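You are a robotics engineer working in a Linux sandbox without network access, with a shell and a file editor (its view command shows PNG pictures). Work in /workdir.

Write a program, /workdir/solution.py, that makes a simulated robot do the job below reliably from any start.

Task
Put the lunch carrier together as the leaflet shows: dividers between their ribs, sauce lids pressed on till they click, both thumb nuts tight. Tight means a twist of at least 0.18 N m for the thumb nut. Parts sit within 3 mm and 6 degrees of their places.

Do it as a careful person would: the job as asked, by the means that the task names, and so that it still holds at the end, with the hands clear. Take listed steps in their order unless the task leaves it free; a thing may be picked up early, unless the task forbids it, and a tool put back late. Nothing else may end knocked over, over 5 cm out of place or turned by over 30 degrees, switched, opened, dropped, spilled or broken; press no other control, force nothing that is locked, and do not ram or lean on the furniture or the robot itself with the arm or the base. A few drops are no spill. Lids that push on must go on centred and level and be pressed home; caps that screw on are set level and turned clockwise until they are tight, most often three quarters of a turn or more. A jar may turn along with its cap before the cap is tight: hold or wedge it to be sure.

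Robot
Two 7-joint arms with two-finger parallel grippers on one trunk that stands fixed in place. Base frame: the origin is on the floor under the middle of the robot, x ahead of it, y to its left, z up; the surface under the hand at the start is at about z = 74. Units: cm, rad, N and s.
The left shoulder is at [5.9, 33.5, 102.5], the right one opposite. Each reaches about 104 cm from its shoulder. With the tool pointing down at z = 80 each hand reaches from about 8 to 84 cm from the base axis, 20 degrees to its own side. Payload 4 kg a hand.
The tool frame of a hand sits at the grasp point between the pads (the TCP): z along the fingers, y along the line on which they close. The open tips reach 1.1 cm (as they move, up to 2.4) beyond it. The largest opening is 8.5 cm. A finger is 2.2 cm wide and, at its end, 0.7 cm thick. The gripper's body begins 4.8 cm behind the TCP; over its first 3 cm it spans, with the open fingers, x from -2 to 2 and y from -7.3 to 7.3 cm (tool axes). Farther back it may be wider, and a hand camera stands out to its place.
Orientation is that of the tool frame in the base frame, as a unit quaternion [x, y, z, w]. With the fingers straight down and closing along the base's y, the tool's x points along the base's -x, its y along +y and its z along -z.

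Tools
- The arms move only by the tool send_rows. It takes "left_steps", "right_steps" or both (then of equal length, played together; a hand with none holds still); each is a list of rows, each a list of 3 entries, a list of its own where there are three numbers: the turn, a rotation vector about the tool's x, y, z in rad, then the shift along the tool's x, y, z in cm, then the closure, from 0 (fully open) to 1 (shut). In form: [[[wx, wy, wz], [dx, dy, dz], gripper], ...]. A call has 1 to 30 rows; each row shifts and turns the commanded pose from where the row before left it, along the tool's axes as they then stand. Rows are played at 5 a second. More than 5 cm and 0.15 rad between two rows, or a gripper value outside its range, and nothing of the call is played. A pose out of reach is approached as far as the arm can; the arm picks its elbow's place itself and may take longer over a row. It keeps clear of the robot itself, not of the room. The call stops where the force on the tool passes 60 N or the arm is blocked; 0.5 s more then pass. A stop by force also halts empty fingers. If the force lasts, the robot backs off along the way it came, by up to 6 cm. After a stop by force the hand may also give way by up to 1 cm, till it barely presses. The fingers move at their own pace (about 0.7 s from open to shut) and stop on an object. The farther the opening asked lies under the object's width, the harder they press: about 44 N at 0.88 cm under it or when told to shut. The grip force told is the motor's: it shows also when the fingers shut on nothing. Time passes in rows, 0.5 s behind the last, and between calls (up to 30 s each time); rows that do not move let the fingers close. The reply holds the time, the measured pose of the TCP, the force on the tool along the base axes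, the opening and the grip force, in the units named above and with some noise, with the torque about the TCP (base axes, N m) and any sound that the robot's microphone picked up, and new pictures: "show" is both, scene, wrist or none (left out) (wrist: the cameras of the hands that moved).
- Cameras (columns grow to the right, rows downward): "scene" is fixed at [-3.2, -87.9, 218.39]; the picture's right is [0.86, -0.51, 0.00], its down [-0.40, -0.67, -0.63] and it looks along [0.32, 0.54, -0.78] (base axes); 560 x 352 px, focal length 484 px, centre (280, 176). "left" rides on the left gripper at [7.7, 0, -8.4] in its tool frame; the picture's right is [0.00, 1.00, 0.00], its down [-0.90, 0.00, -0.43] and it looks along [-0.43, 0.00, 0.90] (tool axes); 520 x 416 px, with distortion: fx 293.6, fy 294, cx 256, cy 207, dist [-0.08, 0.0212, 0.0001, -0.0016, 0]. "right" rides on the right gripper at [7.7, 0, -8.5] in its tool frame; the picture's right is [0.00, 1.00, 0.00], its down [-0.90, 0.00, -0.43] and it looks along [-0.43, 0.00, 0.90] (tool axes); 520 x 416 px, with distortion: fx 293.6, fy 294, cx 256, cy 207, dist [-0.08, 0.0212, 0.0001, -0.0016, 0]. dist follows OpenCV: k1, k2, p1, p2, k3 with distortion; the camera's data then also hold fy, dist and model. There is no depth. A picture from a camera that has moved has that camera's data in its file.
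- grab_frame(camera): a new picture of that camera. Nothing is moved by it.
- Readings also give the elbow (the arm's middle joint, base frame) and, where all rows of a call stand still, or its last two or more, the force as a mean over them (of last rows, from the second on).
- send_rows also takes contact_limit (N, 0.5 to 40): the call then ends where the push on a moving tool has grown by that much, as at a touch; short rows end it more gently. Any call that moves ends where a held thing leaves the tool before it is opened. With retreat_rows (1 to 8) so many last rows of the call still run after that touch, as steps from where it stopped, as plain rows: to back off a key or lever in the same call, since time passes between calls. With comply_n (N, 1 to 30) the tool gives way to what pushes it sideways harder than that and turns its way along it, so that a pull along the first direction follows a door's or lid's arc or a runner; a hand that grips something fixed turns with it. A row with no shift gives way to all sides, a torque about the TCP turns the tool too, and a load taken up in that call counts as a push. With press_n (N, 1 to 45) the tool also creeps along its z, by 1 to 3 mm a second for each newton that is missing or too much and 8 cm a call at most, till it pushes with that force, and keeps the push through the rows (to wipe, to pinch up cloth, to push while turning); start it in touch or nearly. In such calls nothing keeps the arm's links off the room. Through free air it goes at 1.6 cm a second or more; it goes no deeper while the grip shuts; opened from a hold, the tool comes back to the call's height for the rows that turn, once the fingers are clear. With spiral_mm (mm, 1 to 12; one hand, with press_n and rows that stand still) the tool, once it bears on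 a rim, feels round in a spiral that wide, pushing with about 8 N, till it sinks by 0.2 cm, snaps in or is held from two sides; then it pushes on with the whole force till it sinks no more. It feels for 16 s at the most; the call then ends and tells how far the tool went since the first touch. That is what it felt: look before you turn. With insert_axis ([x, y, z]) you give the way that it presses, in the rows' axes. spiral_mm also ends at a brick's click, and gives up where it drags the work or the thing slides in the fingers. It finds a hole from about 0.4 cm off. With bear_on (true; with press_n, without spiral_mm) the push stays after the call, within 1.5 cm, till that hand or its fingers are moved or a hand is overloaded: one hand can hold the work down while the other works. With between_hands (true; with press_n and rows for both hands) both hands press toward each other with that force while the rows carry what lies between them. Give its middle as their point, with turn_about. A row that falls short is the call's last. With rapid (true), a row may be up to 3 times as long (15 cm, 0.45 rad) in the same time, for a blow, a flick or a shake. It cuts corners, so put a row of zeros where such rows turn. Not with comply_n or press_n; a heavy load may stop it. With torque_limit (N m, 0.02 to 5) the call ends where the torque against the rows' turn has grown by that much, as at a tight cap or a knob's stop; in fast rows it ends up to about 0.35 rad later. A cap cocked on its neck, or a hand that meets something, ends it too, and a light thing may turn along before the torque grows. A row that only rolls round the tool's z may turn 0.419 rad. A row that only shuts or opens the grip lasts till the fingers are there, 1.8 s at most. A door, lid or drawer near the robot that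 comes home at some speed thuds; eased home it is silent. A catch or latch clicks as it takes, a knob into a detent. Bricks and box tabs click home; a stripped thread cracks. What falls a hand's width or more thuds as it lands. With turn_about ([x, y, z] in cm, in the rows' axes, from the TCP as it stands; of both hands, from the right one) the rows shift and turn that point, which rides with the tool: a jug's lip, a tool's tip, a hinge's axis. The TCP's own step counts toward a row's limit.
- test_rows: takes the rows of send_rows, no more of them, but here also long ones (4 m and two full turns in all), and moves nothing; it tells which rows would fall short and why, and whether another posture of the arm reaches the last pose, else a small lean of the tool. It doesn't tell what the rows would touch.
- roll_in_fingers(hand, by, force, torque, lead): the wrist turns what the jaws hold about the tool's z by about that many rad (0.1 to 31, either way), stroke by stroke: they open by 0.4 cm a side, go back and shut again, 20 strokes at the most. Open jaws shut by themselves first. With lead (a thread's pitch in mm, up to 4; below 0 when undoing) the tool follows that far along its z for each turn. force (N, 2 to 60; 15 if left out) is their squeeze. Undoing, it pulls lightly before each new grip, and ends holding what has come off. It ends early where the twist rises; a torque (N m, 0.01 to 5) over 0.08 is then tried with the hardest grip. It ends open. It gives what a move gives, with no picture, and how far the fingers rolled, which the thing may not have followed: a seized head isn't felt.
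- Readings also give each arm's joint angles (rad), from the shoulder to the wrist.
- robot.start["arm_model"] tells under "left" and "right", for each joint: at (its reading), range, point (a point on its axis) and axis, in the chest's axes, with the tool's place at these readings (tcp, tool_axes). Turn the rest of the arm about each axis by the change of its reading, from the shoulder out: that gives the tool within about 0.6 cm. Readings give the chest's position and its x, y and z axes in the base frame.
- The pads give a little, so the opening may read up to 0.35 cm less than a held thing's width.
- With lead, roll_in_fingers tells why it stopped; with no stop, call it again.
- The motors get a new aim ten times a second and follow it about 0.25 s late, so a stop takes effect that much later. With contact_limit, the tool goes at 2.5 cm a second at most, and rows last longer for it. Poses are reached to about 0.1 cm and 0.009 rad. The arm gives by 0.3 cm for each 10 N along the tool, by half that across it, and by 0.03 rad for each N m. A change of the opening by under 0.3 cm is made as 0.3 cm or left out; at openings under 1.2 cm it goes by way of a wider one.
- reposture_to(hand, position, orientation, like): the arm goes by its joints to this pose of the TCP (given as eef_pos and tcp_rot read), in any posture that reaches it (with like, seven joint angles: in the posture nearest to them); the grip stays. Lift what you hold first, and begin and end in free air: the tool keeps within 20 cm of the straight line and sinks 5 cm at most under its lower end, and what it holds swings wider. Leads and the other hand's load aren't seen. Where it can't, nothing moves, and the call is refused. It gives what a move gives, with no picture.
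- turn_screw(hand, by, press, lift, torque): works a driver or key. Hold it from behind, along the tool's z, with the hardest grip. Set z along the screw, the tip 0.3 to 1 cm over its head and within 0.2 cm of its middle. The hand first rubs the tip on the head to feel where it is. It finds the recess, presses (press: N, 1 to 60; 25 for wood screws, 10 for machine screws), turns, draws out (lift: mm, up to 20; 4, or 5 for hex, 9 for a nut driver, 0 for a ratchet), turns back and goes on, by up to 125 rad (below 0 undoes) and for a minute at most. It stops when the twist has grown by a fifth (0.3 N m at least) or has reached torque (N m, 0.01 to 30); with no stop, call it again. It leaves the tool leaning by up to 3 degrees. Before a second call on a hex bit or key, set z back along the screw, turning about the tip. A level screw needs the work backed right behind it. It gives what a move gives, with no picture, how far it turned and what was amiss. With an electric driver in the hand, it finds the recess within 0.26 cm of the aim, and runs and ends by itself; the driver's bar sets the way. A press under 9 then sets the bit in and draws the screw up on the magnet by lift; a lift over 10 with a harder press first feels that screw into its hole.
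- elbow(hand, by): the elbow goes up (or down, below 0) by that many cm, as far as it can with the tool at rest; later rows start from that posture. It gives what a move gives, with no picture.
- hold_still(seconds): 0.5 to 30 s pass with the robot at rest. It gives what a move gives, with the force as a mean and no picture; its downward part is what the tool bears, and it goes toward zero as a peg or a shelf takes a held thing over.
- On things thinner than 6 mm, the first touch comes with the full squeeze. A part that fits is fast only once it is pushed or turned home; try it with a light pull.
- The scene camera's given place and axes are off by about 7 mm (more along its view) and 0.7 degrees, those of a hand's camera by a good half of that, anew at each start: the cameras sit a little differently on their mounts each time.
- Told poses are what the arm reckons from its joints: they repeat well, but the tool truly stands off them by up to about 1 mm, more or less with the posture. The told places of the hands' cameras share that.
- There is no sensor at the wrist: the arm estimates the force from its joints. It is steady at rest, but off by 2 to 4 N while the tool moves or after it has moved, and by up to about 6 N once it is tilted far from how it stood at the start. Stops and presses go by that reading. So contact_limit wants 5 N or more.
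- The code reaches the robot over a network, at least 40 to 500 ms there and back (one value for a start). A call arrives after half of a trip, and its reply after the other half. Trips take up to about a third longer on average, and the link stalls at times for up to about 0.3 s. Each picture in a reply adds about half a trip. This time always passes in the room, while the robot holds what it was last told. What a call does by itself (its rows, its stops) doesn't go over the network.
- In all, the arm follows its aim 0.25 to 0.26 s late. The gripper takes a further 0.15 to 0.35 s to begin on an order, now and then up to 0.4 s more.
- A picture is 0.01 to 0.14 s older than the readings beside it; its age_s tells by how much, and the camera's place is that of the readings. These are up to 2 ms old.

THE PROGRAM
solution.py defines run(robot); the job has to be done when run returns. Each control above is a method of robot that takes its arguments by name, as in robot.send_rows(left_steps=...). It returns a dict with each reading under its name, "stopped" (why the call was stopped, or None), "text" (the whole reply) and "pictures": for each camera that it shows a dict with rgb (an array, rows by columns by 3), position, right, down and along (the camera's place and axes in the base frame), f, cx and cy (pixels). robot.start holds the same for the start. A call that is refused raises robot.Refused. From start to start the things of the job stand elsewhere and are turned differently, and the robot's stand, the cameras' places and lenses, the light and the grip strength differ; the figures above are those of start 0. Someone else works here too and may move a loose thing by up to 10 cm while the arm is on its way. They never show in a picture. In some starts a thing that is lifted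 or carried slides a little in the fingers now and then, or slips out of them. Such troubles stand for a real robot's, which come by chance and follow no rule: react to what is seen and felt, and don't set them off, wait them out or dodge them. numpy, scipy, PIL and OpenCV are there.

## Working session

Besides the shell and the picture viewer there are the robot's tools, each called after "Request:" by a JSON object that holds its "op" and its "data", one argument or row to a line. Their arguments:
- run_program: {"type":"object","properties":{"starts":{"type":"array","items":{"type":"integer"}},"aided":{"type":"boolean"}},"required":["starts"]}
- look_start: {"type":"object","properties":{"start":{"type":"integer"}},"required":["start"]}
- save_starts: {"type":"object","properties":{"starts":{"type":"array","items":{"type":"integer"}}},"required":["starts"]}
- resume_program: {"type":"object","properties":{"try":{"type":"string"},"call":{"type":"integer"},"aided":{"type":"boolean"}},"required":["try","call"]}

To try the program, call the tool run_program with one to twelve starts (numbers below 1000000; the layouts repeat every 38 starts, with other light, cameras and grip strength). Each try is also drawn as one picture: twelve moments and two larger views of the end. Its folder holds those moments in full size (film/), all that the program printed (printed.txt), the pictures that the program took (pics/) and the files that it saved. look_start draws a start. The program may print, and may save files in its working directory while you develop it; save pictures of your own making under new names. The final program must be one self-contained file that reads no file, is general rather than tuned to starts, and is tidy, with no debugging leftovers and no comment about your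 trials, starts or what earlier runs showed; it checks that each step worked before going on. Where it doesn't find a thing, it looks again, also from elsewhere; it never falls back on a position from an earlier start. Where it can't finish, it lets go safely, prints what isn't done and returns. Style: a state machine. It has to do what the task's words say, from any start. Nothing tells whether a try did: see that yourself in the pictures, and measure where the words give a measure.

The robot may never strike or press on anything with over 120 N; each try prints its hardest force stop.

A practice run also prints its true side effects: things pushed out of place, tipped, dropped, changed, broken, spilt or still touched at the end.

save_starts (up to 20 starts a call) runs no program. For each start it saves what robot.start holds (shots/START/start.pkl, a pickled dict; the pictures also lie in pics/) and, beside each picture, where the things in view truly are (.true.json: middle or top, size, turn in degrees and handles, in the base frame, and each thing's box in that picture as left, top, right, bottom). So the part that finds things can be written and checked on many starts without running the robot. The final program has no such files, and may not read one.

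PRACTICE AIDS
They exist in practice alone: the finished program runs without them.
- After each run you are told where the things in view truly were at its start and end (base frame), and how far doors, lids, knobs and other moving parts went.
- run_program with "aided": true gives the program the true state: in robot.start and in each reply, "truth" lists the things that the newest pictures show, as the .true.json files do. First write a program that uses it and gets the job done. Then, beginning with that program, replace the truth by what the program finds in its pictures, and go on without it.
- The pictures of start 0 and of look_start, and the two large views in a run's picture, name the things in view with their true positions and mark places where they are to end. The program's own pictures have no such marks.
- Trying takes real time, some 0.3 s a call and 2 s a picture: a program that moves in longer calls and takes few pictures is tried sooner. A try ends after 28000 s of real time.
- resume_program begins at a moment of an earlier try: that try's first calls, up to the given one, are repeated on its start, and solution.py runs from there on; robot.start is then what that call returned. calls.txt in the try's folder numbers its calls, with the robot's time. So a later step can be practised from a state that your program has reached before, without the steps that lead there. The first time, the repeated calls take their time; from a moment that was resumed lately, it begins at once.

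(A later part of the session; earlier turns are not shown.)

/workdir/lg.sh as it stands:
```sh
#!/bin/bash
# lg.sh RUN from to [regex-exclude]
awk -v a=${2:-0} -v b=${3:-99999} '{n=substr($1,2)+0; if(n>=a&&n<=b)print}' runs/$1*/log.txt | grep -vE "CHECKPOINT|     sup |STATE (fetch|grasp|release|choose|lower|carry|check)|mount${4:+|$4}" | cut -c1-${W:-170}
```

Request:
{"op": "run_program", "data": {
  "starts": [179,180,181,182,183,184,185,186,187,188,189,190],
  "aided": true
}}

```text
start 179: the program ran to its end; ended at 1712 s after 653 calls; force stops 0; side effects: none; picture: runs/031_start179/film.png
truly, at the start (base frame, cm): lunch carrier frame middle [64.3, -0.5, 83.8], turned 3.0 degrees; blue enamel pot middle [70.4, 19.6, 77.5], turned -47.0 degrees; steel pot lid middle [74.0, -22.4, 75.6], turned -90.0 degrees; pot divider middle [63.4, -36.9, 76.5], turned -90.0 degrees; white enamel pot middle [50.2, 41.8, 77.5], turned 90.0 degrees; steel pot lid middle [73.9, -36.9, 75.6], turned -90.0 degrees; pot divider middle [57.9, -36.8, 76.5], turned -90.0 degrees; red enamel pot middle [70.9, 34.3, 77.5], turned -47.0 degrees; steel pot lid middle [60.2, -22.3, 75.6], turned -90.0 degrees; yellow sauce cup middle [57.7, 23.5, 76.1], turned -92.0 degrees; orange sauce cup middle [56.4, 16.0, 76.1], turned -141.0 degrees; handle bar middle [50.2, -23.8, 77.2], turned -90.0 degrees; yellow sauce lid middle [49.9, 16.6, 75.4], turned 178.0 degrees; thumb nut middle [50.9, -36.3, 75.6], turned 180.0 degrees; orange sauce lid middle [50.2, 23.8, 75.4], turned 178.0 degrees; thumb nut middle [50.9, -42.1, 75.6], turned 180.0 degrees
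truly, at the end (base frame, cm): lunch carrier frame middle [54.0, -3.1, 83.8], turned -47.0 degrees; blue enamel pot middle [54.0, -3.0, 77.2], turned -47.0 degrees; steel pot lid middle [54.0, -3.0, 90.9], turned -104.0 degrees; white enamel pot middle [54.0, -3.1, 83.0], turned 133.0 degrees; steel pot lid middle [54.0, -3.0, 85.2], turned -74.0 degrees; red enamel pot middle [54.0, -3.0, 88.7], turned -48.0 degrees; steel pot lid middle [54.0, -2.9, 79.4], turned -96.0 degrees; yellow sauce cup middle [55.7, -4.9, 87.7], turned -77.0 degrees; orange sauce cup middle [52.4, -1.3, 87.7], turned 136.0 degrees; handle bar middle [54.0, -3.1, 94.1], turned -47.0 degrees; yellow sauce lid middle [55.7, -4.9, 89.1], turned -122.0 degrees; thumb nut middle [58.4, -7.9, 92.9], turned 31.0 degrees; orange sauce lid middle [52.4, -1.3, 89.2], turned -92.0 degrees; thumb nut middle [49.5, 1.8, 92.9], turned 164.0 degrees; pot lid board middle [63.9, -29.9, 75.1], turned -90.0 degrees; enamel pot board middle [62.3, 27.4, 74.4], turned -92.0 degrees
Setback with the frame: it has moved in the fingers
Setback with the frame: it is not where it was put
Setback with the divider: it slipped out of the fingers
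Setback with the orange cup: it has been moved
The lunch carrier is put together.

start 180: the program ran to its end; ended at 1398 s after 586 calls; force stops 0; side effects: none; picture: runs/031_start180/film.png
truly, at the start (base frame, cm): lunch carrier frame middle [60.8, 8.7, 83.8], turned 45.0 degrees; blue enamel pot middle [71.0, 29.5, 77.5], turned -45.0 degrees; steel pot lid middle [72.7, -10.5, 75.6], turned -90.0 degrees; pot divider middle [62.2, -25.0, 76.5], turned -90.0 degrees; white enamel pot middle [53.2, 47.5, 77.5], turned -78.0 degrees; steel pot lid middle [72.7, -25.0, 75.6], turned -90.0 degrees; pot divider middle [56.7, -25.0, 76.5], turned -90.0 degrees; red enamel pot middle [71.0, 44.2, 77.5], turned -45.0 degrees; steel pot lid middle [58.3, -12.0, 75.6], turned -11.0 degrees; yellow sauce cup middle [58.2, 33.0, 76.1], turned -90.0 degrees; orange sauce cup middle [58.2, 25.8, 76.1], turned -90.0 degrees; handle bar middle [48.9, -12.0, 77.2], turned -90.0 degrees; yellow sauce lid middle [50.7, 25.8, 75.4], turned 180.0 degrees; thumb nut middle [49.7, -24.5, 75.6], turned 180.0 degrees; orange sauce lid middle [50.7, 33.0, 75.4], turned 180.0 degrees; thumb nut middle [51.6, -32.1, 75.6], turned -2.0 degrees
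truly, at the end (base frame, cm): lunch carrier frame middle [52.0, 8.0, 83.8], turned 131.0 degrees; blue enamel pot middle [52.0, 8.1, 77.2], turned -49.0 degrees; steel pot lid middle [52.0, 8.1, 90.9], turned -108.0 degrees; white enamel pot middle [51.9, 8.0, 83.0], turned -49.0 degrees; steel pot lid middle [52.0, 8.1, 85.2], turned -64.0 degrees; red enamel pot middle [51.9, 8.1, 88.7], turned -48.0 degrees; steel pot lid middle [52.1, 8.0, 79.4], turned -2.0 degrees; yellow sauce cup middle [53.6, 6.3, 87.7], turned -48.0 degrees; orange sauce cup middle [50.3, 9.9, 87.7], turned 43.0 degrees; handle bar middle [52.0, 8.1, 94.1], turned -49.0 degrees; yellow sauce lid middle [53.6, 6.3, 89.1], turned -119.0 degrees; thumb nut middle [56.3, 3.1, 92.9], turned 38.0 degrees; orange sauce lid middle [50.3, 9.9, 89.2], turned -93.0 degrees; thumb nut middle [47.6, 13.0, 92.9], turned 28.0 degrees; enamel pot board middle [62.7, 37.0, 74.4], turned -90.0 degrees
The lunch carrier is put together.

start 181: the program ran to its end; ended at 1389 s after 649 calls; force stops 0; side effects: none; picture: runs/031_start181/film.png
truly, at the start (base frame, cm): lunch carrier frame middle [70.9, 14.2, 83.8], turned -111.0 degrees; blue enamel pot middle [76.0, 34.5, 77.5], turned -45.0 degrees; steel pot lid middle [81.4, -6.8, 75.6], turned -89.0 degrees; pot divider middle [71.1, -21.5, 76.5], turned -89.0 degrees; white enamel pot middle [58.1, 51.4, 77.5], turned -108.0 degrees; steel pot lid middle [81.6, -21.3, 75.6], turned -89.0 degrees; pot divider middle [65.6, -21.6, 76.5], turned -89.0 degrees; red enamel pot middle [76.0, 49.2, 77.5], turned -45.0 degrees; steel pot lid middle [67.6, -7.1, 75.6], turned -89.0 degrees; yellow sauce cup middle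 [63.2, 38.0, 76.1], turned -90.0 degrees; orange sauce cup middle [57.4, 9.2, 75.3], turned 74.0 degrees; handle bar middle [57.6, -8.7, 77.2], turned -89.0 degrees; yellow sauce lid middle [55.7, 30.8, 75.4], turned 180.0 degrees; thumb nut middle [60.4, -21.2, 75.6], turned -32.0 degrees; orange sauce lid middle [55.7, 38.0, 75.4], turned 180.0 degrees; thumb nut middle [58.7, -27.0, 75.6], turned -179.0 degrees
truly, at the end (base frame, cm): lunch carrier frame middle [56.1, 8.1, 83.8], turned -47.0 degrees; blue enamel pot middle [56.0, 8.2, 77.2], turned -47.0 degrees; steel pot lid middle [56.2, 8.2, 90.9], turned -79.0 degrees; white enamel pot middle [56.1, 8.1, 83.0], turned -47.0 degrees; steel pot lid middle [56.1, 8.1, 85.2], turned -109.0 degrees; red enamel pot middle [56.1, 8.2, 88.7], turned -47.0 degrees; steel pot lid middle [56.0, 8.2, 79.4], turned -76.0 degrees; yellow sauce cup middle [57.8, 6.4, 87.7], turned -66.0 degrees; orange sauce cup middle [54.5, 9.9, 87.7], turned 73.0 degrees; handle bar middle [56.1, 8.1, 94.1], turned -47.0 degrees; yellow sauce lid middle [57.8, 6.4, 89.1], turned -119.0 degrees; thumb nut middle [51.6, 12.9, 92.9], turned -3.0 degrees; orange sauce lid middle [54.5, 9.9, 89.1], turned -89.0 degrees; thumb nut middle [60.6, 3.3, 92.9], turned 41.0 degrees; enamel pot board middle [67.7, 42.0, 74.4], turned -90.0 degrees
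The lunch carrier is put together.

start 182: the program ran to its end; ended at 1359 s after 576 calls; force stops 0; side effects: none; picture: runs/031_start182/film.png
truly, at the start (base frame, cm): lunch carrier frame middle [62.4, 7.9, 83.8], turned -81.0 degrees; blue enamel pot middle [71.0, 30.1, 77.5], turned -45.0 degrees; steel pot lid middle [73.8, -10.1, 75.6], turned -144.0 degrees; pot divider middle [62.2, -25.0, 76.5], turned -90.0 degrees; white enamel pot middle [53.2, 52.3, 77.5], turned -84.0 degrees; steel pot lid middle [72.7, -25.0, 75.6], turned -90.0 degrees; pot divider middle [56.7, -25.0, 76.5], turned -90.0 degrees; red enamel pot middle [71.0, 44.8, 77.5], turned -45.0 degrees; steel pot lid middle [58.9, -10.5, 75.6], turned -90.0 degrees; yellow sauce cup middle [54.3, 39.6, 76.1], turned -62.0 degrees; orange sauce cup middle [51.0, 12.3, 75.3], turned 147.0 degrees; handle bar middle [48.9, -12.0, 77.2], turned -90.0 degrees; yellow sauce lid middle [50.7, 26.4, 75.4], turned 180.0 degrees; thumb nut middle [49.7, -24.5, 75.6], turned 180.0 degrees; orange sauce lid middle [50.7, 33.6, 75.4], turned 180.0 degrees; thumb nut middle [49.7, -30.3, 75.6], turned 180.0 degrees
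truly, at the end (base frame, cm): lunch carrier frame middle [53.1, 7.0, 83.8], turned -45.0 degrees; blue enamel pot middle [53.2, 7.0, 77.2], turned -45.0 degrees; steel pot lid middle [53.2, 6.9, 90.9], turned -157.0 degrees; white enamel pot middle [53.2, 6.9, 83.0], turned -45.0 degrees; red enamel pot middle [53.2, 6.9, 88.7], turned -46.0 degrees; steel pot lid middle [53.2, 7.0, 79.4], turned -87.0 degrees; handle bar middle [53.1, 7.0, 94.1], turned -46.0 degrees; thumb nut middle [45.1, -4.2, 75.3], turned -113.0 degrees; thumb nut middle [57.7, 2.3, 93.1], turned -101.0 degrees; enamel pot board middle [62.7, 37.6, 74.4], turned -90.0 degrees
Setback with the nut: it slipped out of the fingers
Setback with the nut: it is not where it was
Setback with the nut: there is no way to take it to its place
Setback with the nut: there is no way to take it to its place
Setback with the nut: there is no way to take it to its place
Setback with the nut: there is no way to take it to its place
Setback with the nut: there is no way to take it to its place
Setback with the nut: the left arm fell short
Setback with the nut: the left arm fell short
Setback with the nut: the left arm fell short
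Setback with the nut: the left arm fell short
Setback with the nut: the right arm fell short
Not done: nut, tightening the nuts

start 183: the program ran to its end; ended at 1467 s after 655 calls; force stops 0; side effects: none; picture: runs/031_start183/film.png
truly, at the start (base frame, cm): lunch carrier frame middle [61.6, 2.4, 83.8], turned -10.0 degrees; blue enamel pot middle [71.0, 24.5, 77.5], turned -45.0 degrees; steel pot lid middle [74.7, -14.4, 75.6], turned -125.0 degrees; pot divider middle [64.1, -31.0, 76.5], turned -85.0 degrees; white enamel pot middle [47.5, 44.7, 77.5], turned -59.0 degrees; steel pot lid middle [74.6, -30.2, 75.6], turned -85.0 degrees; pot divider middle [58.6, -31.5, 76.5], turned -85.0 degrees; red enamel pot middle [71.0, 39.2, 77.5], turned -45.0 degrees; steel pot lid middle [59.6, -16.8, 75.6], turned -85.0 degrees; yellow sauce cup middle [58.2, 28.0, 76.1], turned -90.0 degrees; orange sauce cup middle [58.2, 20.8, 76.1], turned -90.0 degrees; handle bar middle [49.8, -19.1, 77.2], turned -85.0 degrees; yellow sauce lid middle [50.7, 20.8, 75.4], turned 180.0 degrees; thumb nut middle [51.6, -31.5, 75.6], turned -175.0 degrees; orange sauce lid middle [50.7, 28.0, 75.4], turned 180.0 degrees; thumb nut middle [52.1, -37.3, 75.6], turned -175.0 degrees
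truly, at the end (base frame, cm): lunch carrier frame middle [54.0, 1.9, 83.8], turned -47.0 degrees; blue enamel pot middle [53.9, 2.0, 77.2], turned -47.0 degrees; steel pot lid middle [54.1, 2.1, 90.9], turned -139.0 degrees; white enamel pot middle [54.0, 2.0, 83.0], turned -47.0 degrees; steel pot lid middle [53.9, 2.0, 85.2], turned -54.0 degrees; red enamel pot middle [54.1, 2.0, 88.7], turned -47.0 degrees; steel pot lid middle [53.9, 2.1, 79.4], turned -84.0 degrees; yellow sauce cup middle [55.8, 0.2, 87.7], turned -49.0 degrees; orange sauce cup middle [52.4, 3.8, 87.7], turned 43.0 degrees; handle bar middle [54.1, 1.9, 94.1], turned -47.0 degrees; yellow sauce lid middle [55.8, 0.2, 89.1], turned -125.0 degrees; orange sauce lid middle [52.4, 3.8, 89.1], turned -26.0 degrees; enamel pot board middle [62.7, 32.0, 74.4], turned -90.0 degrees
Setback with the orange cap: it slipped out of the fingers
Setback with the nut: it slipped out of the fingers
The lunch carrier is put together.

start 184: the program ran to its end; ended at 782 s after 329 calls; force stops 0; side effects: none; picture: runs/031_start184/film.png
truly, at the start (base frame, cm): lunch carrier frame middle [67.0, 8.4, 83.8], turned 29.0 degrees; blue enamel pot middle [71.0, 29.5, 77.5], turned -45.0 degrees; steel pot lid middle [75.1, -9.9, 75.6], turned -29.0 degrees; pot divider middle [62.8, -25.6, 76.5], turned -92.0 degrees; white enamel pot middle [53.9, 48.5, 77.5], turned 84.0 degrees; steel pot lid middle [73.3, -25.9, 75.6], turned -92.0 degrees; pot divider middle [57.3, -25.5, 76.5], turned -92.0 degrees; red enamel pot middle [71.0, 44.2, 77.5], turned -45.0 degrees; steel pot lid middle [59.9, -11.0, 75.6], turned -92.0 degrees; yellow sauce cup middle [58.2,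 33.0, 76.1], turned -90.0 degrees; orange sauce cup middle [58.2, 25.8, 76.1], turned -90.0 degrees; handle bar middle [49.9, -12.2, 77.2], turned -92.0 degrees; yellow sauce lid middle [50.7, 25.8, 75.4], turned 180.0 degrees; thumb nut middle [50.3, -24.8, 75.6], turned 178.0 degrees; orange sauce lid middle [50.7, 33.0, 75.4], turned 180.0 degrees; thumb nut middle [50.2, -30.6, 75.6], turned 178.0 degrees
truly, at the end (base frame, cm): lunch carrier frame middle [53.2, 7.2, 83.8], turned -45.0 degrees; blue enamel pot middle [53.2, 7.1, 77.2], turned -45.0 degrees; white enamel pot middle [53.3, 7.2, 83.0], turned 135.0 degrees; steel pot lid middle [53.3, 7.2, 85.2], turned -73.0 degrees; red enamel pot middle [53.1, 7.6, 89.6], turned -47.0 degrees; steel pot lid middle [53.1, 7.1, 79.4], turned -82.0 degrees; yellow sauce cup middle [58.2, 33.0, 76.1], turned -90.0 degrees; orange sauce cup middle [58.2, 25.8, 76.1], turned -90.0 degrees; handle bar middle [49.8, -12.3, 77.2], turned -91.0 degrees; yellow sauce lid middle [50.7, 25.8, 75.4], turned 180.0 degrees; thumb nut middle [50.3, -24.8, 75.6], turned 178.0 degrees; orange sauce lid middle [50.7, 33.0, 75.4], turned 180.0 degrees; thumb nut middle [50.2, -30.6, 75.6], turned 178.0 degrees; enamel pot board middle [62.7, 37.0, 74.4], turned -90.0 degrees
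Setback with the lid: it slipped out of the fingers
Setback with the lid: it has been moved
Setback with the red pot: it is not where it was put
The red pot is not to be found.
Not done: red pot, yellow cup, orange cup, yellow cap, orange cap, lid, bar, nut, nut, tightening the nuts

start 185: the program ran to its end; ended at 1701 s after 665 calls; force stops 0; side effects: none; picture: runs/031_start185/film.png
truly, at the start (base frame, cm): lunch carrier frame middle [70.7, -1.1, 83.8], turned 154.0 degrees; blue enamel pot middle [71.0, 19.5, 77.5], turned -45.0 degrees; steel pot lid middle [73.2, -21.6, 75.6], turned -91.0 degrees; pot divider middle [62.5, -36.0, 76.5], turned -91.0 degrees; white enamel pot middle [48.6, 38.0, 77.5], turned 93.0 degrees; steel pot lid middle [71.7, -36.6, 75.6], turned -165.0 degrees; pot divider middle [57.0, -35.9, 76.5], turned -91.0 degrees; red enamel pot middle [71.0, 34.2, 77.5], turned -45.0 degrees; steel pot lid middle [59.4, -21.4, 75.6], turned -91.0 degrees; yellow sauce cup middle [58.2, 23.0, 76.1], turned -90.0 degrees; orange sauce cup middle [52.8, -7.2, 75.3], turned -102.0 degrees; handle bar middle [49.4, -22.8, 77.2], turned -91.0 degrees; yellow sauce lid middle [49.5, 15.3, 75.4], turned -103.0 degrees; thumb nut middle [50.0, -35.3, 75.6], turned 179.0 degrees; orange sauce lid middle [50.7, 23.0, 75.4], turned 180.0 degrees; thumb nut middle [48.5, -40.7, 75.6], turned 37.0 degrees
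truly, at the end (base frame, cm): lunch carrier frame middle [57.8, 0.0, 83.8], turned 131.0 degrees; blue enamel pot middle [57.8, 0.0, 77.2], turned -49.0 degrees; steel pot lid middle [57.8, 0.0, 90.9], turned -80.0 degrees; white enamel pot middle [57.8, 0.1, 83.0], turned 131.0 degrees; steel pot lid middle [57.8, 0.1, 85.2], turned -143.0 degrees; red enamel pot middle [57.8, 0.0, 88.7], turned -49.0 degrees; steel pot lid middle [57.8, 0.0, 79.4], turned -98.0 degrees; yellow sauce cup middle [59.4, -2.0, 87.7], turned -94.0 degrees; orange sauce cup middle [56.2, 1.8, 87.7], turned -37.0 degrees; handle bar middle [57.8, 0.0, 94.1], turned -50.0 degrees; yellow sauce lid middle [59.4, -2.0, 89.1], turned -50.0 degrees; orange sauce lid middle [56.2, 1.8, 89.1], turned -97.0 degrees; pot lid board middle [63.1, -29.0, 75.1], turned -91.0 degrees; enamel pot board middle [62.7, 27.0, 74.4], turned -90.0 degrees
Setback with the yellow cup: it has been moved
The lunch carrier is put together.

start 186: the program ran to its end; ended at 1539 s after 691 calls; force stops 0; side effects: none; picture: runs/031_start186/film.png
truly, at the start (base frame, cm): lunch carrier frame middle [73.5, 8.9, 83.8], turned -124.0 degrees; blue enamel pot middle [76.0, 29.5, 77.5], turned -45.0 degrees; steel pot lid middle [77.7, -10.5, 75.6], turned -90.0 degrees; pot divider middle [67.2, -25.0, 76.5], turned -90.0 degrees; white enamel pot middle [55.8, 53.0, 77.5], turned -142.0 degrees; steel pot lid middle [77.7, -25.0, 75.6], turned -90.0 degrees; pot divider middle [61.7, -25.0, 76.5], turned -90.0 degrees; red enamel pot middle [76.0, 44.2, 77.5], turned -45.0 degrees; steel pot lid middle [62.1, -10.9, 75.6], turned -105.0 degrees; yellow sauce cup middle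 [61.9, 38.3, 76.1], turned 5.0 degrees; orange sauce cup middle [56.4, 5.6, 75.3], turned -124.0 degrees; handle bar middle [67.9, -37.3, 76.4], turned 6.0 degrees; yellow sauce lid middle [55.7, 25.8, 75.4], turned 180.0 degrees; thumb nut middle [54.7, -24.5, 75.6], turned 180.0 degrees; orange sauce lid middle [55.7, 33.0, 75.4], turned 180.0 degrees; thumb nut middle [54.7, -30.3, 75.6], turned 180.0 degrees
truly, at the end (base frame, cm): lunch carrier frame middle [54.6, 5.2, 83.8], turned -50.0 degrees; steel pot lid middle [54.6, 5.2, 90.9], turned -92.0 degrees; white enamel pot middle [54.6, 5.3, 83.0], turned -50.0 degrees; red enamel pot middle [54.6, 5.2, 88.7], turned -50.0 degrees; handle bar middle [54.6, 5.3, 94.1], turned -50.0 degrees; thumb nut middle [50.4, 10.3, 92.9], turned 148.0 degrees; thumb nut middle [58.9, 0.2, 92.9], turned 36.0 degrees; enamel pot board middle [67.7, 37.0, 74.4], turned -90.0 degrees
Setback with the orange cup: it slipped out of the fingers
Setback with the lid: it has been moved
Setback with the nut: it does not sit in its place
The lunch carrier is put together.

start 187: the program ran to its end; ended at 1400 s after 626 calls; force stops 0; side effects: none; picture: runs/031_start187/film.png
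truly, at the start (base frame, cm): lunch carrier frame middle [70.0, 19.7, 83.8], turned -86.0 degrees; blue enamel pot middle [75.3, 40.3, 77.5], turned -45.0 degrees; steel pot lid middle [80.7, -2.4, 75.6], turned -91.0 degrees; pot divider middle [69.9, -16.7, 76.5], turned -91.0 degrees; white enamel pot middle [51.9, 62.3, 77.5], turned -115.0 degrees; steel pot lid middle [79.0, -15.6, 75.6], turned -179.0 degrees; pot divider middle [64.4, -16.5, 76.5], turned -91.0 degrees; red enamel pot middle [75.2, 55.0, 77.5], turned -45.0 degrees; steel pot lid middle [66.9, -2.1, 75.6], turned -91.0 degrees; yellow sauce cup middle [62.5, 43.7, 76.1], turned -90.0 degrees; orange sauce cup middle [60.4, 34.0, 76.1], turned 118.0 degrees; handle bar middle [56.9, -3.4, 77.2], turned -91.0 degrees; yellow sauce lid middle [53.6, 35.9, 75.4], turned -18.0 degrees; thumb nut middle [56.7, -14.0, 75.6], turned -102.0 degrees; orange sauce lid middle [55.0, 43.6, 75.4], turned -180.0 degrees; thumb nut middle [57.6, -20.8, 75.6], turned 130.0 degrees
truly, at the end (base frame, cm): lunch carrier frame middle [54.0, 15.0, 83.8], turned -78.0 degrees; blue enamel pot middle [53.9, 15.1, 77.2], turned -78.0 degrees; steel pot lid middle [54.1, 15.2, 90.9], turned -83.0 degrees; white enamel pot middle [54.0, 15.1, 83.0], turned -78.0 degrees; steel pot lid middle [54.0, 15.1, 85.2], turned 163.0 degrees; red enamel pot middle [54.0, 15.1, 88.7], turned -78.0 degrees; steel pot lid middle [53.9, 15.1, 79.4], turned -67.0 degrees; handle bar middle [54.0, 15.1, 94.1], turned -78.0 degrees; thumb nut middle [52.6, 21.5, 92.9], turned -81.0 degrees; thumb nut middle [55.3, 8.6, 92.9], turned -61.0 degrees; enamel pot board middle [67.0, 47.7, 74.4], turned -90.0 degrees
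The lunch carrier is put together.

start 188: the program ran to its end; ended at 1447 s after 630 calls; force stops 0; side effects: none; picture: runs/031_start188/film.png
truly, at the start (base frame, cm): lunch carrier frame middle [66.3, 1.6, 83.8], turned -82.0 degrees; blue enamel pot middle [70.4, 24.6, 77.5], turned -45.0 degrees; steel pot lid middle [72.5, -16.6, 75.6], turned -90.0 degrees; pot divider middle [62.0, -31.1, 76.5], turned -90.0 degrees; white enamel pot middle [48.8, 42.8, 77.5], turned -148.0 degrees; steel pot lid middle [72.5, -31.1, 75.6], turned -90.0 degrees; pot divider middle [56.5, -31.2, 76.5], turned -90.0 degrees; red enamel pot middle [70.4, 39.3, 77.5], turned -45.0 degrees; steel pot lid middle [58.7, -16.6, 75.6], turned -90.0 degrees; yellow sauce cup middle [56.4, 28.6, 76.1], turned -97.0 degrees; orange sauce cup middle [51.7, 2.8, 75.3], turned -76.0 degrees; handle bar middle [47.0, -16.8, 77.2], turned -108.0 degrees; yellow sauce lid middle [50.1, 20.9, 75.4], turned 180.0 degrees; thumb nut middle [49.5, -30.7, 75.6], turned -180.0 degrees; orange sauce lid middle [50.1, 28.1, 75.4], turned 180.0 degrees; thumb nut middle [49.6, -36.5, 75.6], turned -180.0 degrees
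truly, at the end (base frame, cm): lunch carrier frame middle [53.8, 2.9, 83.8], turned -47.0 degrees; blue enamel pot middle [53.8, 2.9, 77.2], turned -48.0 degrees; white enamel pot middle [53.8, 2.9, 83.0], turned -48.0 degrees; steel pot lid middle [53.9, 2.9, 85.2], turned -62.0 degrees; red enamel pot middle [53.8, 2.9, 88.7], turned -47.0 degrees; steel pot lid middle [53.8, 2.9, 79.4], turned -92.0 degrees; yellow sauce cup middle [55.4, 1.1, 87.7], turned -133.0 degrees; orange sauce cup middle [52.2, 4.6, 87.7], turned -49.0 degrees; handle bar middle [53.9, 2.8, 94.1], turned -47.0 degrees; yellow sauce lid middle [55.4, 1.1, 89.1], turned -123.0 degrees; orange sauce lid middle [52.2, 4.6, 89.1], turned -92.0 degrees; enamel pot board middle [62.1, 32.1, 74.4], turned -90.0 degrees; pot lid board middle [62.5, -24.1, 75.1], turned -90.0 degrees
The lunch carrier is put together.

start 189: the program ran to its end; ended at 1408 s after 581 calls; force stops 0; side effects: none; picture: runs/031_start189/film.png
truly, at the start (base frame, cm): lunch carrier frame middle [62.2, 16.1, 83.8], turned -175.0 degrees; blue enamel pot middle [69.8, 35.3, 77.5], turned -47.0 degrees; steel pot lid middle [73.7, -6.5, 75.6], turned -91.0 degrees; pot divider middle [62.8, -20.7, 76.5], turned -91.0 degrees; white enamel pot middle [50.5, 57.7, 77.5], turned 58.0 degrees; steel pot lid middle [73.3, -20.1, 75.6], turned -19.0 degrees; pot divider middle [57.3, -20.6, 76.5], turned -91.0 degrees; red enamel pot middle [70.3, 49.9, 77.5], turned -47.0 degrees; steel pot lid middle [59.9, -6.2, 75.6], turned -91.0 degrees; yellow sauce cup middle [57.1, 39.3, 76.1], turned -92.0 degrees; orange sauce cup middle [56.8, 32.1, 76.1], turned -92.0 degrees; handle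 bar middle [49.8, -7.4, 77.2], turned -91.0 degrees; yellow sauce lid middle [49.3, 32.4, 75.4], turned 178.0 degrees; thumb nut middle [50.4, -19.9, 75.6], turned 179.0 degrees; orange sauce lid middle [49.6, 39.6, 75.4], turned 178.0 degrees; thumb nut middle [50.2, -25.7, 75.6], turned 179.0 degrees
truly, at the end (base frame, cm): lunch carrier frame middle [49.9, 10.1, 83.8], turned 133.0 degrees; blue enamel pot middle [49.9, 10.1, 77.2], turned -47.0 degrees; steel pot lid middle [50.0, 10.1, 90.9], turned -93.0 degrees; white enamel pot middle [49.9, 10.1, 83.0], turned 133.0 degrees; steel pot lid middle [50.0, 10.1, 85.2], turned 9.0 degrees; red enamel pot middle [49.9, 10.1, 88.7], turned -47.0 degrees; steel pot lid middle [49.9, 10.2, 79.4], turned -78.0 degrees; yellow sauce cup middle [51.7, 8.3, 87.7], turned -81.0 degrees; orange sauce cup middle [48.2, 11.8, 87.7], turned -81.0 degrees; handle bar middle [49.9, 10.0, 94.1], turned -47.0 degrees; yellow sauce lid middle [51.7, 8.3, 89.2], turned -121.0 degrees; orange sauce lid middle [48.2, 11.8, 89.2], turned -106.0 degrees; thumb nut middle [45.4, 14.9, 92.9], turned 149.0 degrees; enamel pot board middle [61.8, 43.1, 74.4], turned -92.0 degrees
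The lunch carrier is put together.

start 190: the program ran to its end; ended at 1398 s after 666 calls; force stops 0; side effects: none; picture: runs/031_start190/film.png
truly, at the start (base frame, cm): lunch carrier frame middle [61.8, 9.0, 83.8], turned -6.0 degrees; blue enamel pot middle [71.0, 29.5, 77.5], turned -45.0 degrees; steel pot lid middle [72.4, -11.1, 75.6], turned -90.0 degrees; pot divider middle [61.9, -25.6, 76.5], turned -90.0 degrees; white enamel pot middle [49.2, 47.1, 77.5], turned 120.0 degrees; steel pot lid middle [72.4, -25.6, 75.6], turned -90.0 degrees; pot divider middle [56.4, -25.6, 76.5], turned -90.0 degrees; red enamel pot middle [71.0, 44.2, 77.5], turned -45.0 degrees; steel pot lid middle [58.6, -11.1, 75.6], turned -90.0 degrees; yellow sauce cup middle [58.2, 33.0, 76.1], turned -90.0 degrees; orange sauce cup middle [58.2, 25.8, 76.1], turned -90.0 degrees; handle bar middle [48.6, -12.6, 77.2], turned -90.0 degrees; yellow sauce lid middle [50.7, 25.8, 75.4], turned 180.0 degrees; thumb nut middle [51.3, -24.1, 75.6], turned 72.0 degrees; orange sauce lid middle [50.7, 33.0, 75.4], turned 180.0 degrees; thumb nut middle [49.4, -30.9, 75.6], turned -180.0 degrees
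truly, at the end (base frame, cm): lunch carrier frame middle [52.7, 7.0, 83.8], turned -46.0 degrees; blue enamel pot middle [52.7, 7.1, 77.2], turned -45.0 degrees; steel pot lid middle [52.7, 7.1, 90.9], turned -116.0 degrees; white enamel pot middle [52.6, 7.1, 83.0], turned 134.0 degrees; steel pot lid middle [52.7, 7.2, 85.2], turned -63.0 degrees; red enamel pot middle [52.7, 7.0, 88.7], turned -46.0 degrees; steel pot lid middle [52.7, 7.1, 79.4], turned -90.0 degrees; yellow sauce cup middle [54.5, 5.2, 87.7], turned -137.0 degrees; orange sauce cup middle [51.1, 8.8, 87.7], turned -76.0 degrees; handle bar middle [52.7, 7.1, 94.1], turned -46.0 degrees; yellow sauce lid middle [54.5, 5.2, 89.1], turned -121.0 degrees; thumb nut middle [48.1, 11.8, 92.9], turned 105.0 degrees; orange sauce lid middle [51.1, 8.7, 89.2], turned -79.0 degrees; thumb nut middle [57.3, 2.3, 92.9], turned 27.0 degrees; enamel pot board middle [62.7, 37.0, 74.4], turned -90.0 degrees
Setback with the divider: it has moved in the fingers
Setback with the lid: it slipped out of the fingers
Setback with the lid: it slipped out of the fingers
The lunch carrier is put together.
```

```bash
cd /workdir; export OMP_NUM_THREADS=1; python ver.py 031; W=220 ./lg.sh 031_start184 225 330 "candidates"
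```

```text
start179 15 divider1:0.22/-0.0 cup0:0.29/+0.0 cap0:0.29/-0.0 cap1:0.21/+0.1 lid2:0.20/-0.1
start180 15 lid0:0.20/-0.0 cup1:0.17/+0.0 cap1:0.17/-0.0
start181 15 nut0:0.10/+0.2 nut1:0.05/+0.2
start182 14 cup1:0.20/+0.0 cap1:0.20/-0.0 nut0:0.07/+0.2
start183 15 cup0:0.22/+0.0 cap0:0.22/-0.0 nut0:0.10/+0.2 nut1:0.05/+0.2
start184 7 pot2:0.41/+0.8/t20
start185 15 
start186 15 cup0:0.24/+0.0 cup1:0.21/+0.0 cap0:0.24/-0.0 cap1:0.21/-0.0 nut1:0.02/+0.2
start187 15 divider0:0.20/+0.1 lid1:0.20/+0.0 cap0:0.18/+0.1 lid2:0.20/-0.1
start188 15 
start189 15 lid1:0.20/+0.0 cup1:0.24/+0.0 cap1:0.24/+0.1 lid2:0.20/-0.1
start190 15 cup0:0.23/+0.0 cap0:0.23/-0.0
[225] STATE search lid 503.8
[231]   located lid 68.62,-20.90,74.75 yaw -3.0 tilt 0.4 0.65
[231] ==  lid right 4.05 0.00,0.00,2.96 yaw -75.0 tilt 0.0 to 53.20,7.20,84.47 yaw 134.6 tilt 0.0
[234]   refit lid 68.61,-20.89,74.81 yaw -3.0 tilt 0.5 moved [-0.01  0.01  0.06] sup 0.65 136 [0.03 0.02 0.07]
[236]   refit lid 68.63,-20.89,74.78 yaw -3.0 tilt 0.5 moved [ 0.02  0.   -0.03] sup 0.65 272 [0.01 0.01 0.03]
[236]   refit lid 68.62,-20.89,74.78 yaw -3.0 tilt 0.0 moved [-0.01 -0.    0.  ] sup 0.64 272 [0.01 0.01 0.03]
[239]   last look [ 0.03 -0.    0.02] 0.55 102
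[241]   at grasp [-0.05 -0.06 -0.07] gap 1.96 24.8
[243]   held lid [ 0.01 -0.   -0.01] [-0.02  0.42  0.  ] 1.96
[245]   held lid [ 0.02 -0.01 -0.01] [-0.17  0.05  0.  ] 1.96
[245]   refit white pot 53.16,7.17,80.29 yaw 134.3 tilt 0.1 moved [-0.04 -0.02 -0.02] sup 0.53 183 [0.03 0.03 0.05]
[247]   held lid [ 0.01 -0.01 -0.02] [-0.15 -0.01  0.  ] 1.96
[247]   refit white pot 53.19,7.19,80.23 yaw 134.3 tilt 0.0 moved [ 0.03  0.01 -0.05] sup 0.45 279 [0.02 0.02 0.04]
[252]   settled [ 0.02 -0.04  1.68] [0.18 0.06 0.02] [-0.6 -0.7 -1.2]
[254]   seated [ 0.05  0.03 -0.02] [-1.7 -1.1  4.5]
[261]   refit lid 53.27,7.16,84.35 yaw 14.4 tilt 0.3 moved [ 0.02 -0.07 -0.03] sup 0.62 272 [0.01 0.01 0.03]
[261]   rel [-0.07 -0.03 -0.05] tilt 0.34 yaw 0.0
[261] ==  red pot left 4.32 0.00,5.15,5.77 yaw 0.0 tilt 0.0 to 53.14,7.15,85.98 yaw -45.4 tilt 0.0
[264]   refit red pot 71.00,44.12,74.78 yaw 135.1 tilt 0.4 moved [-0.04  0.02  0.02] sup 0.78 208 [0.06 0.05 0.04]
[266]   refit red pot 71.01,44.15,74.80 yaw 134.9 tilt 0.2 moved [0.02 0.02 0.02] sup 0.76 414 [0.02 0.02 0.02]
[266]   refit red pot 71.01,44.16,74.80 yaw 135.0 tilt 0.0 moved [-0.    0.01 -0.  ] sup 0.76 414 [0.01 0.01 0.02]
[268]   last look [ 0.01 -0.02  0.02] 0.72 143
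[270]   at grasp [ 0.04  0.04 -0.02] gap 0.44 22.6
[272]   held red pot [-0.    0.05 -0.01] [ 0.01  0.07 -0.03] 0.44
[274]   held red pot [-0.01  0.    0.02] [-0.18 -0.16 -0.04] 0.44
[274]   refit frame 53.36,7.35,73.99 yaw -47.2 tilt 0.1 moved [0.22 0.2  0.02] sup 0.49 76 [0.05 0.07 0.15]
[276]   held red pot [ 0.01  0.01 -0.  ] [-0.06  0.11  0.03] 0.44
[276]   refit frame 53.36,7.35,73.99 yaw -47.2 tilt 0.1 moved [ 0. -0. -0.] sup 0.55 120 [0.04 0.04 0.13]
[281]   settled [0.08 0.01 3.24] [-0.18  0.15  0.15] [-0.5 -0.2 -2.1]
[285]   seated [-0.02 -0.05  0.26] [-2.1 -2.2  9.8]
[292]   refit red pot 53.36,7.01,86.24 yaw 134.8 tilt 2.2 moved [-0.01 -0.25 -0.02] sup 0.19 368 [0.04 0.03 0.04]
[292] SETBACK it is not where it was put
[292] STATE recover red pot 642.5
[294] STATE search red pot 646.2
[300]   refit frame 53.19,7.18,73.97 yaw -45.2 tilt 0.0 moved [-0.17 -0.16 -0.02] sup 0.49 308 [0.02 0.02 0.08]
[300]   at seat? 53.34,7.17,85.41 yaw -47.4 tilt 0.9 0.2
[327]   refit frame 53.20,7.15,73.98 yaw -45.2 tilt 0.1 moved [ 0.01 -0.03  0.  ] sup 0.54 258 [0.03 0.03 0.08]
[327] STATE give_up red pot 768.2
[329] END real 1295.48 cpu 87.33
```

```bash
cd /workdir; W=330 ./lg.sh 031_start182 495 600
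```

```text
[499]     candidates nut ['0.54 45.10,-4.23,73.76 yaw -0.0 tilt 0.0', '0.29 56.19,3.72,73.78 yaw -0.0 tilt 0.0', '0.21 38.46,8.18,74.45 yaw -0.0 tilt 0.0']
[499]     candidates nut ['0.54 45.10,-4.23,73.77 yaw -0.0 tilt 0.0', '0.23 40.58,-3.39,73.37 yaw 3.0 tilt 0.0', '0.21 52.63,2.22,74.84 yaw 0.0 tilt 0.7']
[499]     candidates nut ['0.68 45.47,-4.57,75.85 yaw 82.6 tilt 152.0']
[499]   located nut 45.10,-4.23,73.76 yaw -0.0 tilt 0.0 0.54
[499] ==  nut right 3.79 0.00,0.00,2.84 yaw -45.0 tilt 0.0 to 48.40,11.70,92.21 yaw 134.8 tilt 0.0
[502]   refit nut 45.12,-4.06,73.69 yaw -0.0 tilt 0.1 moved [ 0.02  0.18 -0.07] sup 0.37 42 [0.1  0.08 0.25]
[504]   refit nut 45.02,-4.19,74.03 yaw -0.0 tilt 0.5 moved [-0.1  -0.14  0.34] sup 0.34 84 [0.06 0.06 0.08]
[504]     candidates nut ['0.37 45.03,-4.25,73.98 yaw 3.0 tilt 0.7', '0.28 48.05,8.77,73.81 yaw 0.0 tilt 1.6', '0.21 40.54,-11.59,73.31 yaw 3.0 tilt 2.6']
[504]     candidates nut ['0.37 45.03,-4.25,73.98 yaw 3.0 tilt 0.7', '0.23 47.47,8.09,75.34 yaw 3.0 tilt 1.3', '0.21 40.47,-11.27,73.75 yaw 3.0 tilt 0.6']
[504] SETBACK it is not where it was
[504] STATE recover nut 1004.2
[506] STATE search nut 1007.5
[512]     candidates nut ['0.60 45.15,-4.23,73.79 yaw -0.0 tilt 0.0', '0.56 49.56,9.15,74.73 yaw 3.0 tilt 3.0', '0.24 48.84,5.86,73.58 yaw -3.0 tilt 1.3']
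[512]     candidates nut ['0.60 45.15,-4.23,73.80 yaw -0.0 tilt 0.0', '0.15 47.23,4.91,74.19 yaw 3.0 tilt 1.7', '0.14 32.87,-0.11,73.92 yaw -3.0 tilt 2.4']
[512]     candidates nut ['0.70 45.00,-4.74,74.01 yaw -2.3 tilt 31.5', '0.39 54.58,9.50,91.50 yaw -79.3 tilt 120.4', '0.25 26.89,7.97,75.77 yaw -77.0 tilt 89.2']
[512]   located nut 45.00,-4.74,74.01 yaw -2.3 tilt 31.5 0.7
[512] SETBACK there is no way to take it to its place
[512] STATE recover nut 1020.6
[512] STATE search nut 1020.6
[518]     candidates nut ['0.60 45.19,-4.22,73.81 yaw -3.0 tilt 2.7', '0.22 51.64,2.59,74.96 yaw -0.0 tilt 1.5', '0.00 52.25,5.01,74.00 yaw -3.0 tilt 0.0']
[518]     candidates nut ['0.60 45.19,-4.23,73.82 yaw -3.0 tilt 2.6', '0.17 40.18,-12.39,74.74 yaw 3.0 tilt 0.0', '0.10 47.87,4.18,74.35 yaw -0.0 tilt 2.1']
[518]     candidates nut ['0.69 44.74,-4.11,75.88 yaw 108.3 tilt 156.3', '0.43 54.46,9.46,91.56 yaw -76.0 tilt 119.9']
[518]   located nut 45.19,-4.22,73.81 yaw -3.0 tilt 2.7 0.6
[518] ==  nut right 3.81 0.00,0.00,2.84 yaw -30.0 tilt 0.0 to 48.40,11.70,92.21 yaw 134.8 tilt 0.0
[521]   refit nut 45.13,-4.11,73.82 yaw -3.0 tilt 2.8 moved [-0.07  0.11  0.  ] sup 0.34 42 [0.09 0.11 0.27]
[523]   refit nut 45.06,-4.23,74.08 yaw -3.0 tilt 3.0 moved [-0.06 -0.11  0.27] sup 0.36 84 [0.06 0.05 0.08]
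[523]     candidates nut ['0.56 49.71,9.19,74.34 yaw -3.0 tilt 3.2', '0.46 52.94,2.58,74.29 yaw 3.0 tilt 1.7', '0.39 45.10,-4.31,73.91 yaw -3.0 tilt 0.0']
[523]     candidates nut ['0.46 49.25,8.81,75.48 yaw -3.0 tilt 1.6', '0.45 52.17,2.53,75.08 yaw 0.0 tilt 0.4', '0.39 45.10,-4.31,73.91 yaw -3.0 tilt 0.0']
[523]   located nut 49.71,9.19,74.34 yaw -3.0 tilt 3.2 0.56
[523] SETBACK there is no way to take it to its place
[523] STATE recover nut 1082.8
[523] STATE search nut 1082.8
[528]   refit bar 53.13,7.11,91.71 yaw 134.0 tilt 0.5 moved [0.1  0.03 0.04] sup 0.59 141 [0.02 0.02 0.04]
[528]   refit frame 53.17,7.00,73.98 yaw 134.5 tilt 0.1 moved [-0.   -0.01 -0.01] sup 0.61 129 [0.03 0.03 0.05]
[528]   at seat? 48.57,11.76,91.71 yaw 131.7 tilt 6.2 0.26
[528]     candidates nut ['0.50 45.22,-4.14,73.94 yaw -3.0 tilt 0.3', '0.30 57.80,2.46,74.63 yaw 0.0 tilt 0.5', '0.29 40.63,-5.51,73.25 yaw 3.0 tilt 1.9']
[528]     candidates nut ['0.50 45.22,-4.14,73.96 yaw -3.0 tilt 0.4', '0.47 47.90,9.02,74.09 yaw 3.0 tilt 2.0', '0.23 33.24,5.77,75.64 yaw 3.0 tilt 2.8']
[528]     candidates nut ['0.50 44.76,-4.36,74.13 yaw -6.5 tilt 29.3', '0.32 44.58,-5.87,74.63 yaw -16.7 tilt 82.2']
[528]   located nut 45.22,-4.14,73.94 yaw -3.0 tilt 0.3 0.5
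[528] ==  nut right 3.82 0.00,0.00,2.84 yaw -30.0 tilt 0.0 to 48.52,11.73,92.20 yaw 134.5 tilt 0.0
[531]   refit nut 45.07,-4.16,73.95 yaw -3.0 tilt 0.3 moved [-0.14 -0.01  0.01] sup 0.32 42 [0.08 0.11 0.28]
[533]   refit nut 45.02,-4.24,74.12 yaw -3.0 tilt 0.3 moved [-0.05 -0.08  0.17] sup 0.33 84 [0.06 0.06 0.08]
[533]     candidates nut ['0.52 49.70,9.18,74.41 yaw 0.0 tilt 2.1', '0.40 45.06,-4.31,73.95 yaw 3.0 tilt 1.4', '0.20 47.76,8.51,74.30 yaw 3.0 tilt 1.3']
[533]     candidates nut ['0.41 45.07,-4.31,73.92 yaw 0.0 tilt 1.4', '0.29 39.98,-20.95,75.22 yaw -3.0 tilt 4.1', '0.17 47.48,8.12,74.93 yaw 3.0 tilt 2.4']
[533]   located nut 49.70,9.18,74.41 yaw 0.0 tilt 2.1 0.52
[533] SETBACK there is no way to take it to its place
[533] STATE recover nut 1144.5
[533] STATE search nut 1144.5
[538]   refit bar 53.11,7.08,91.74 yaw 134.0 tilt 0.5 moved [-0.02 -0.02  0.03] sup 0.59 141 [0.02 0.02 0.04]
[538]   refit frame 53.14,6.99,73.98 yaw 134.5 tilt 0.1 moved [-0.01  0.01  0.01] sup 0.63 129 [0.03 0.03 0.04]
[538]   at seat? 48.50,11.76,91.45 yaw 131.6 tilt 6.1 0.27
[538]     candidates nut ['0.50 45.17,-4.19,73.85 yaw -3.0 tilt 0.0', '0.44 48.09,9.18,73.20 yaw 3.0 tilt 2.3', '0.30 40.60,-5.68,73.23 yaw 3.0 tilt 1.7']
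[538]     candidates nut ['0.50 45.17,-4.18,73.86 yaw -3.0 tilt 0.0', '0.38 47.94,9.03,74.06 yaw 3.0 tilt 1.7', '0.33 57.63,2.42,75.43 yaw -3.0 tilt 0.9']
[538]     candidates nut ['0.52 44.74,-4.35,74.16 yaw -6.3 tilt 29.0']
[538]   located nut 45.17,-4.19,73.85 yaw -3.0 tilt 0.0 0.5
[538] ==  nut right 3.89 0.00,0.00,2.84 yaw -30.0 tilt 0.0 to 48.50,11.71,92.20 yaw 134.5 tilt 0.0
[541]   refit nut 45.07,-4.15,73.86 yaw -3.0 tilt 0.1 moved [-0.1   0.04  0.02] sup 0.32 42 [0.08 0.11 0.27]
[543]   refit nut 45.00,-4.26,74.10 yaw -3.0 tilt 0.3 moved [-0.07 -0.11  0.24] sup 0.35 84 [0.06 0.05 0.08]
[543]     candidates nut ['0.41 45.03,-4.32,73.91 yaw -3.0 tilt 2.9', '0.31 40.00,-21.55,74.56 yaw -0.0 tilt 2.2', '0.21 47.90,8.56,73.77 yaw 0.0 tilt 2.3']
[543]     candidates nut ['0.49 49.39,8.93,75.27 yaw -3.0 tilt 0.4', '0.42 45.03,-4.33,73.91 yaw 3.0 tilt 2.6', '0.25 47.39,8.03,75.14 yaw -3.0 tilt 2.2']
[543]   located nut 49.39,8.93,75.27 yaw -3.0 tilt 0.4 0.49
[543] SETBACK there is no way to take it to its place
[543] STATE recover nut 1206.2
[543] STATE search nut 1206.2
[548]   refit bar 53.13,7.11,91.71 yaw 134.0 tilt 0.5 moved [ 0.03  0.01 -0.03] sup 0.6 141 [0.02 0.02 0.04]
[548]   refit frame 53.15,7.01,73.96 yaw 134.5 tilt 0.1 moved [-0.02  0.01 -0.02] sup 0.63 132 [0.03 0.03 0.04]
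[548]   at seat? 48.53,11.72,91.33 yaw 131.5 tilt 0.0 0.2
[548]     candidates nut ['0.50 45.20,-4.18,73.78 yaw 3.0 tilt 1.3', '0.49 47.87,8.86,74.06 yaw -3.0 tilt 0.7', '0.38 57.71,2.21,75.11 yaw 3.0 tilt 2.9']
[548]     candidates nut ['0.50 45.21,-4.17,73.81 yaw 3.0 tilt 1.3', '0.49 47.84,8.82,74.25 yaw -3.0 tilt 0.8', '0.00 50.64,5.68,74.80 yaw -3.0 tilt 0.0']
[548]     candidates nut ['0.64 44.94,-4.66,73.98 yaw -1.0 tilt 31.1']
[548]   located nut 44.94,-4.66,73.98 yaw -1.0 tilt 31.1 0.64
[548] SETBACK there is no way to take it to its place
[548] STATE recover nut 1251.0
[548] STATE search nut 1251.0
[555]     candidates nut ['0.58 45.15,-4.21,73.86 yaw 3.0 tilt 0.0', '0.44 49.52,8.79,73.92 yaw 3.1 tilt 3.8', '0.16 47.40,5.08,73.79 yaw 3.0 tilt 1.4']
[555]     candidates nut ['0.58 45.15,-4.21,73.87 yaw 3.0 tilt 0.0', '0.49 49.37,9.01,75.42 yaw 0.0 tilt 2.8', '0.12 47.33,4.57,73.60 yaw -3.0 tilt 1.8']
[555]     candidates nut ['0.65 44.74,-4.46,74.01 yaw 0.2 tilt 26.9', '0.40 54.51,9.48,91.57 yaw -77.8 tilt 121.9']
[555]   located nut 44.74,-4.46,74.01 yaw 0.2 tilt 26.9 0.65
[555] ==  nut left 10.15 -0.24,-0.88,3.07 yaw 75.0 tilt 22.0 to 50.00,26.00,74.00 yaw 0.0 tilt 0.0
[558]   refit nut 44.76,-4.42,74.09 yaw 0.5 tilt 26.8 moved [0.01 0.03 0.08] sup 0.33 42 [0.06 0.06 0.26]
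[560]   refit nut 44.80,-4.39,74.13 yaw 0.2 tilt 26.0 moved [0.04 0.04 0.04] sup 0.34 84 [0.05 0.07 0.1 ]
[560]     candidates nut ['0.48 45.15,-4.65,74.80 yaw 0.2 tilt 6.8', '0.20 48.16,7.80,74.01 yaw -3.0 tilt 0.3', '0.17 40.75,-11.65,74.45 yaw -3.0 tilt 1.3']
[560]     candidates nut ['0.49 45.16,-4.70,74.89 yaw -2.8 tilt 6.7', '0.22 41.22,-11.66,75.79 yaw -3.0 tilt 0.7', '0.20 48.14,6.94,74.78 yaw 3.0 tilt 0.4']
[560]   located nut 45.16,-4.70,74.89 yaw -2.8 tilt 6.7 0.49
[560] ==  nut right 3.77 0.00,0.00,2.84 yaw -30.0 tilt 0.0 to 48.52,11.74,92.18 yaw 134.5 tilt 0.0
[561]   short [  5.7  -50.54  -2.01] time_s: 1332.1
[561] SETBACK the left arm fell short
[561] STATE recover nut 1332.1
[563] STATE search nut 1335.0
[564]   short [  5.65 -50.44  -1.59] time_s: 1335.9
[564] SETBACK the left arm fell short
[564] STATE recover nut 1335.9
[566] STATE search nut 1338.9
[567]   short [  5.6  -50.4   -1.04] time_s: 1339.8
[567] SETBACK the left arm fell short
[567] STATE recover nut 1339.8
[569] STATE search nut 1342.7
[570]   short [  5.59 -50.4   -0.42] time_s: 1343.6
[570] SETBACK the left arm fell short
[570] STATE recover nut 1343.6
[572] STATE search nut 1346.6
[574]   short [-0.5  -8.34 28.1 ] time_s: 1353.3
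[574] SETBACK the right arm fell short
[574] STATE give_up nut 1353.3
[576] END real 3613.99 cpu 1150.95
```

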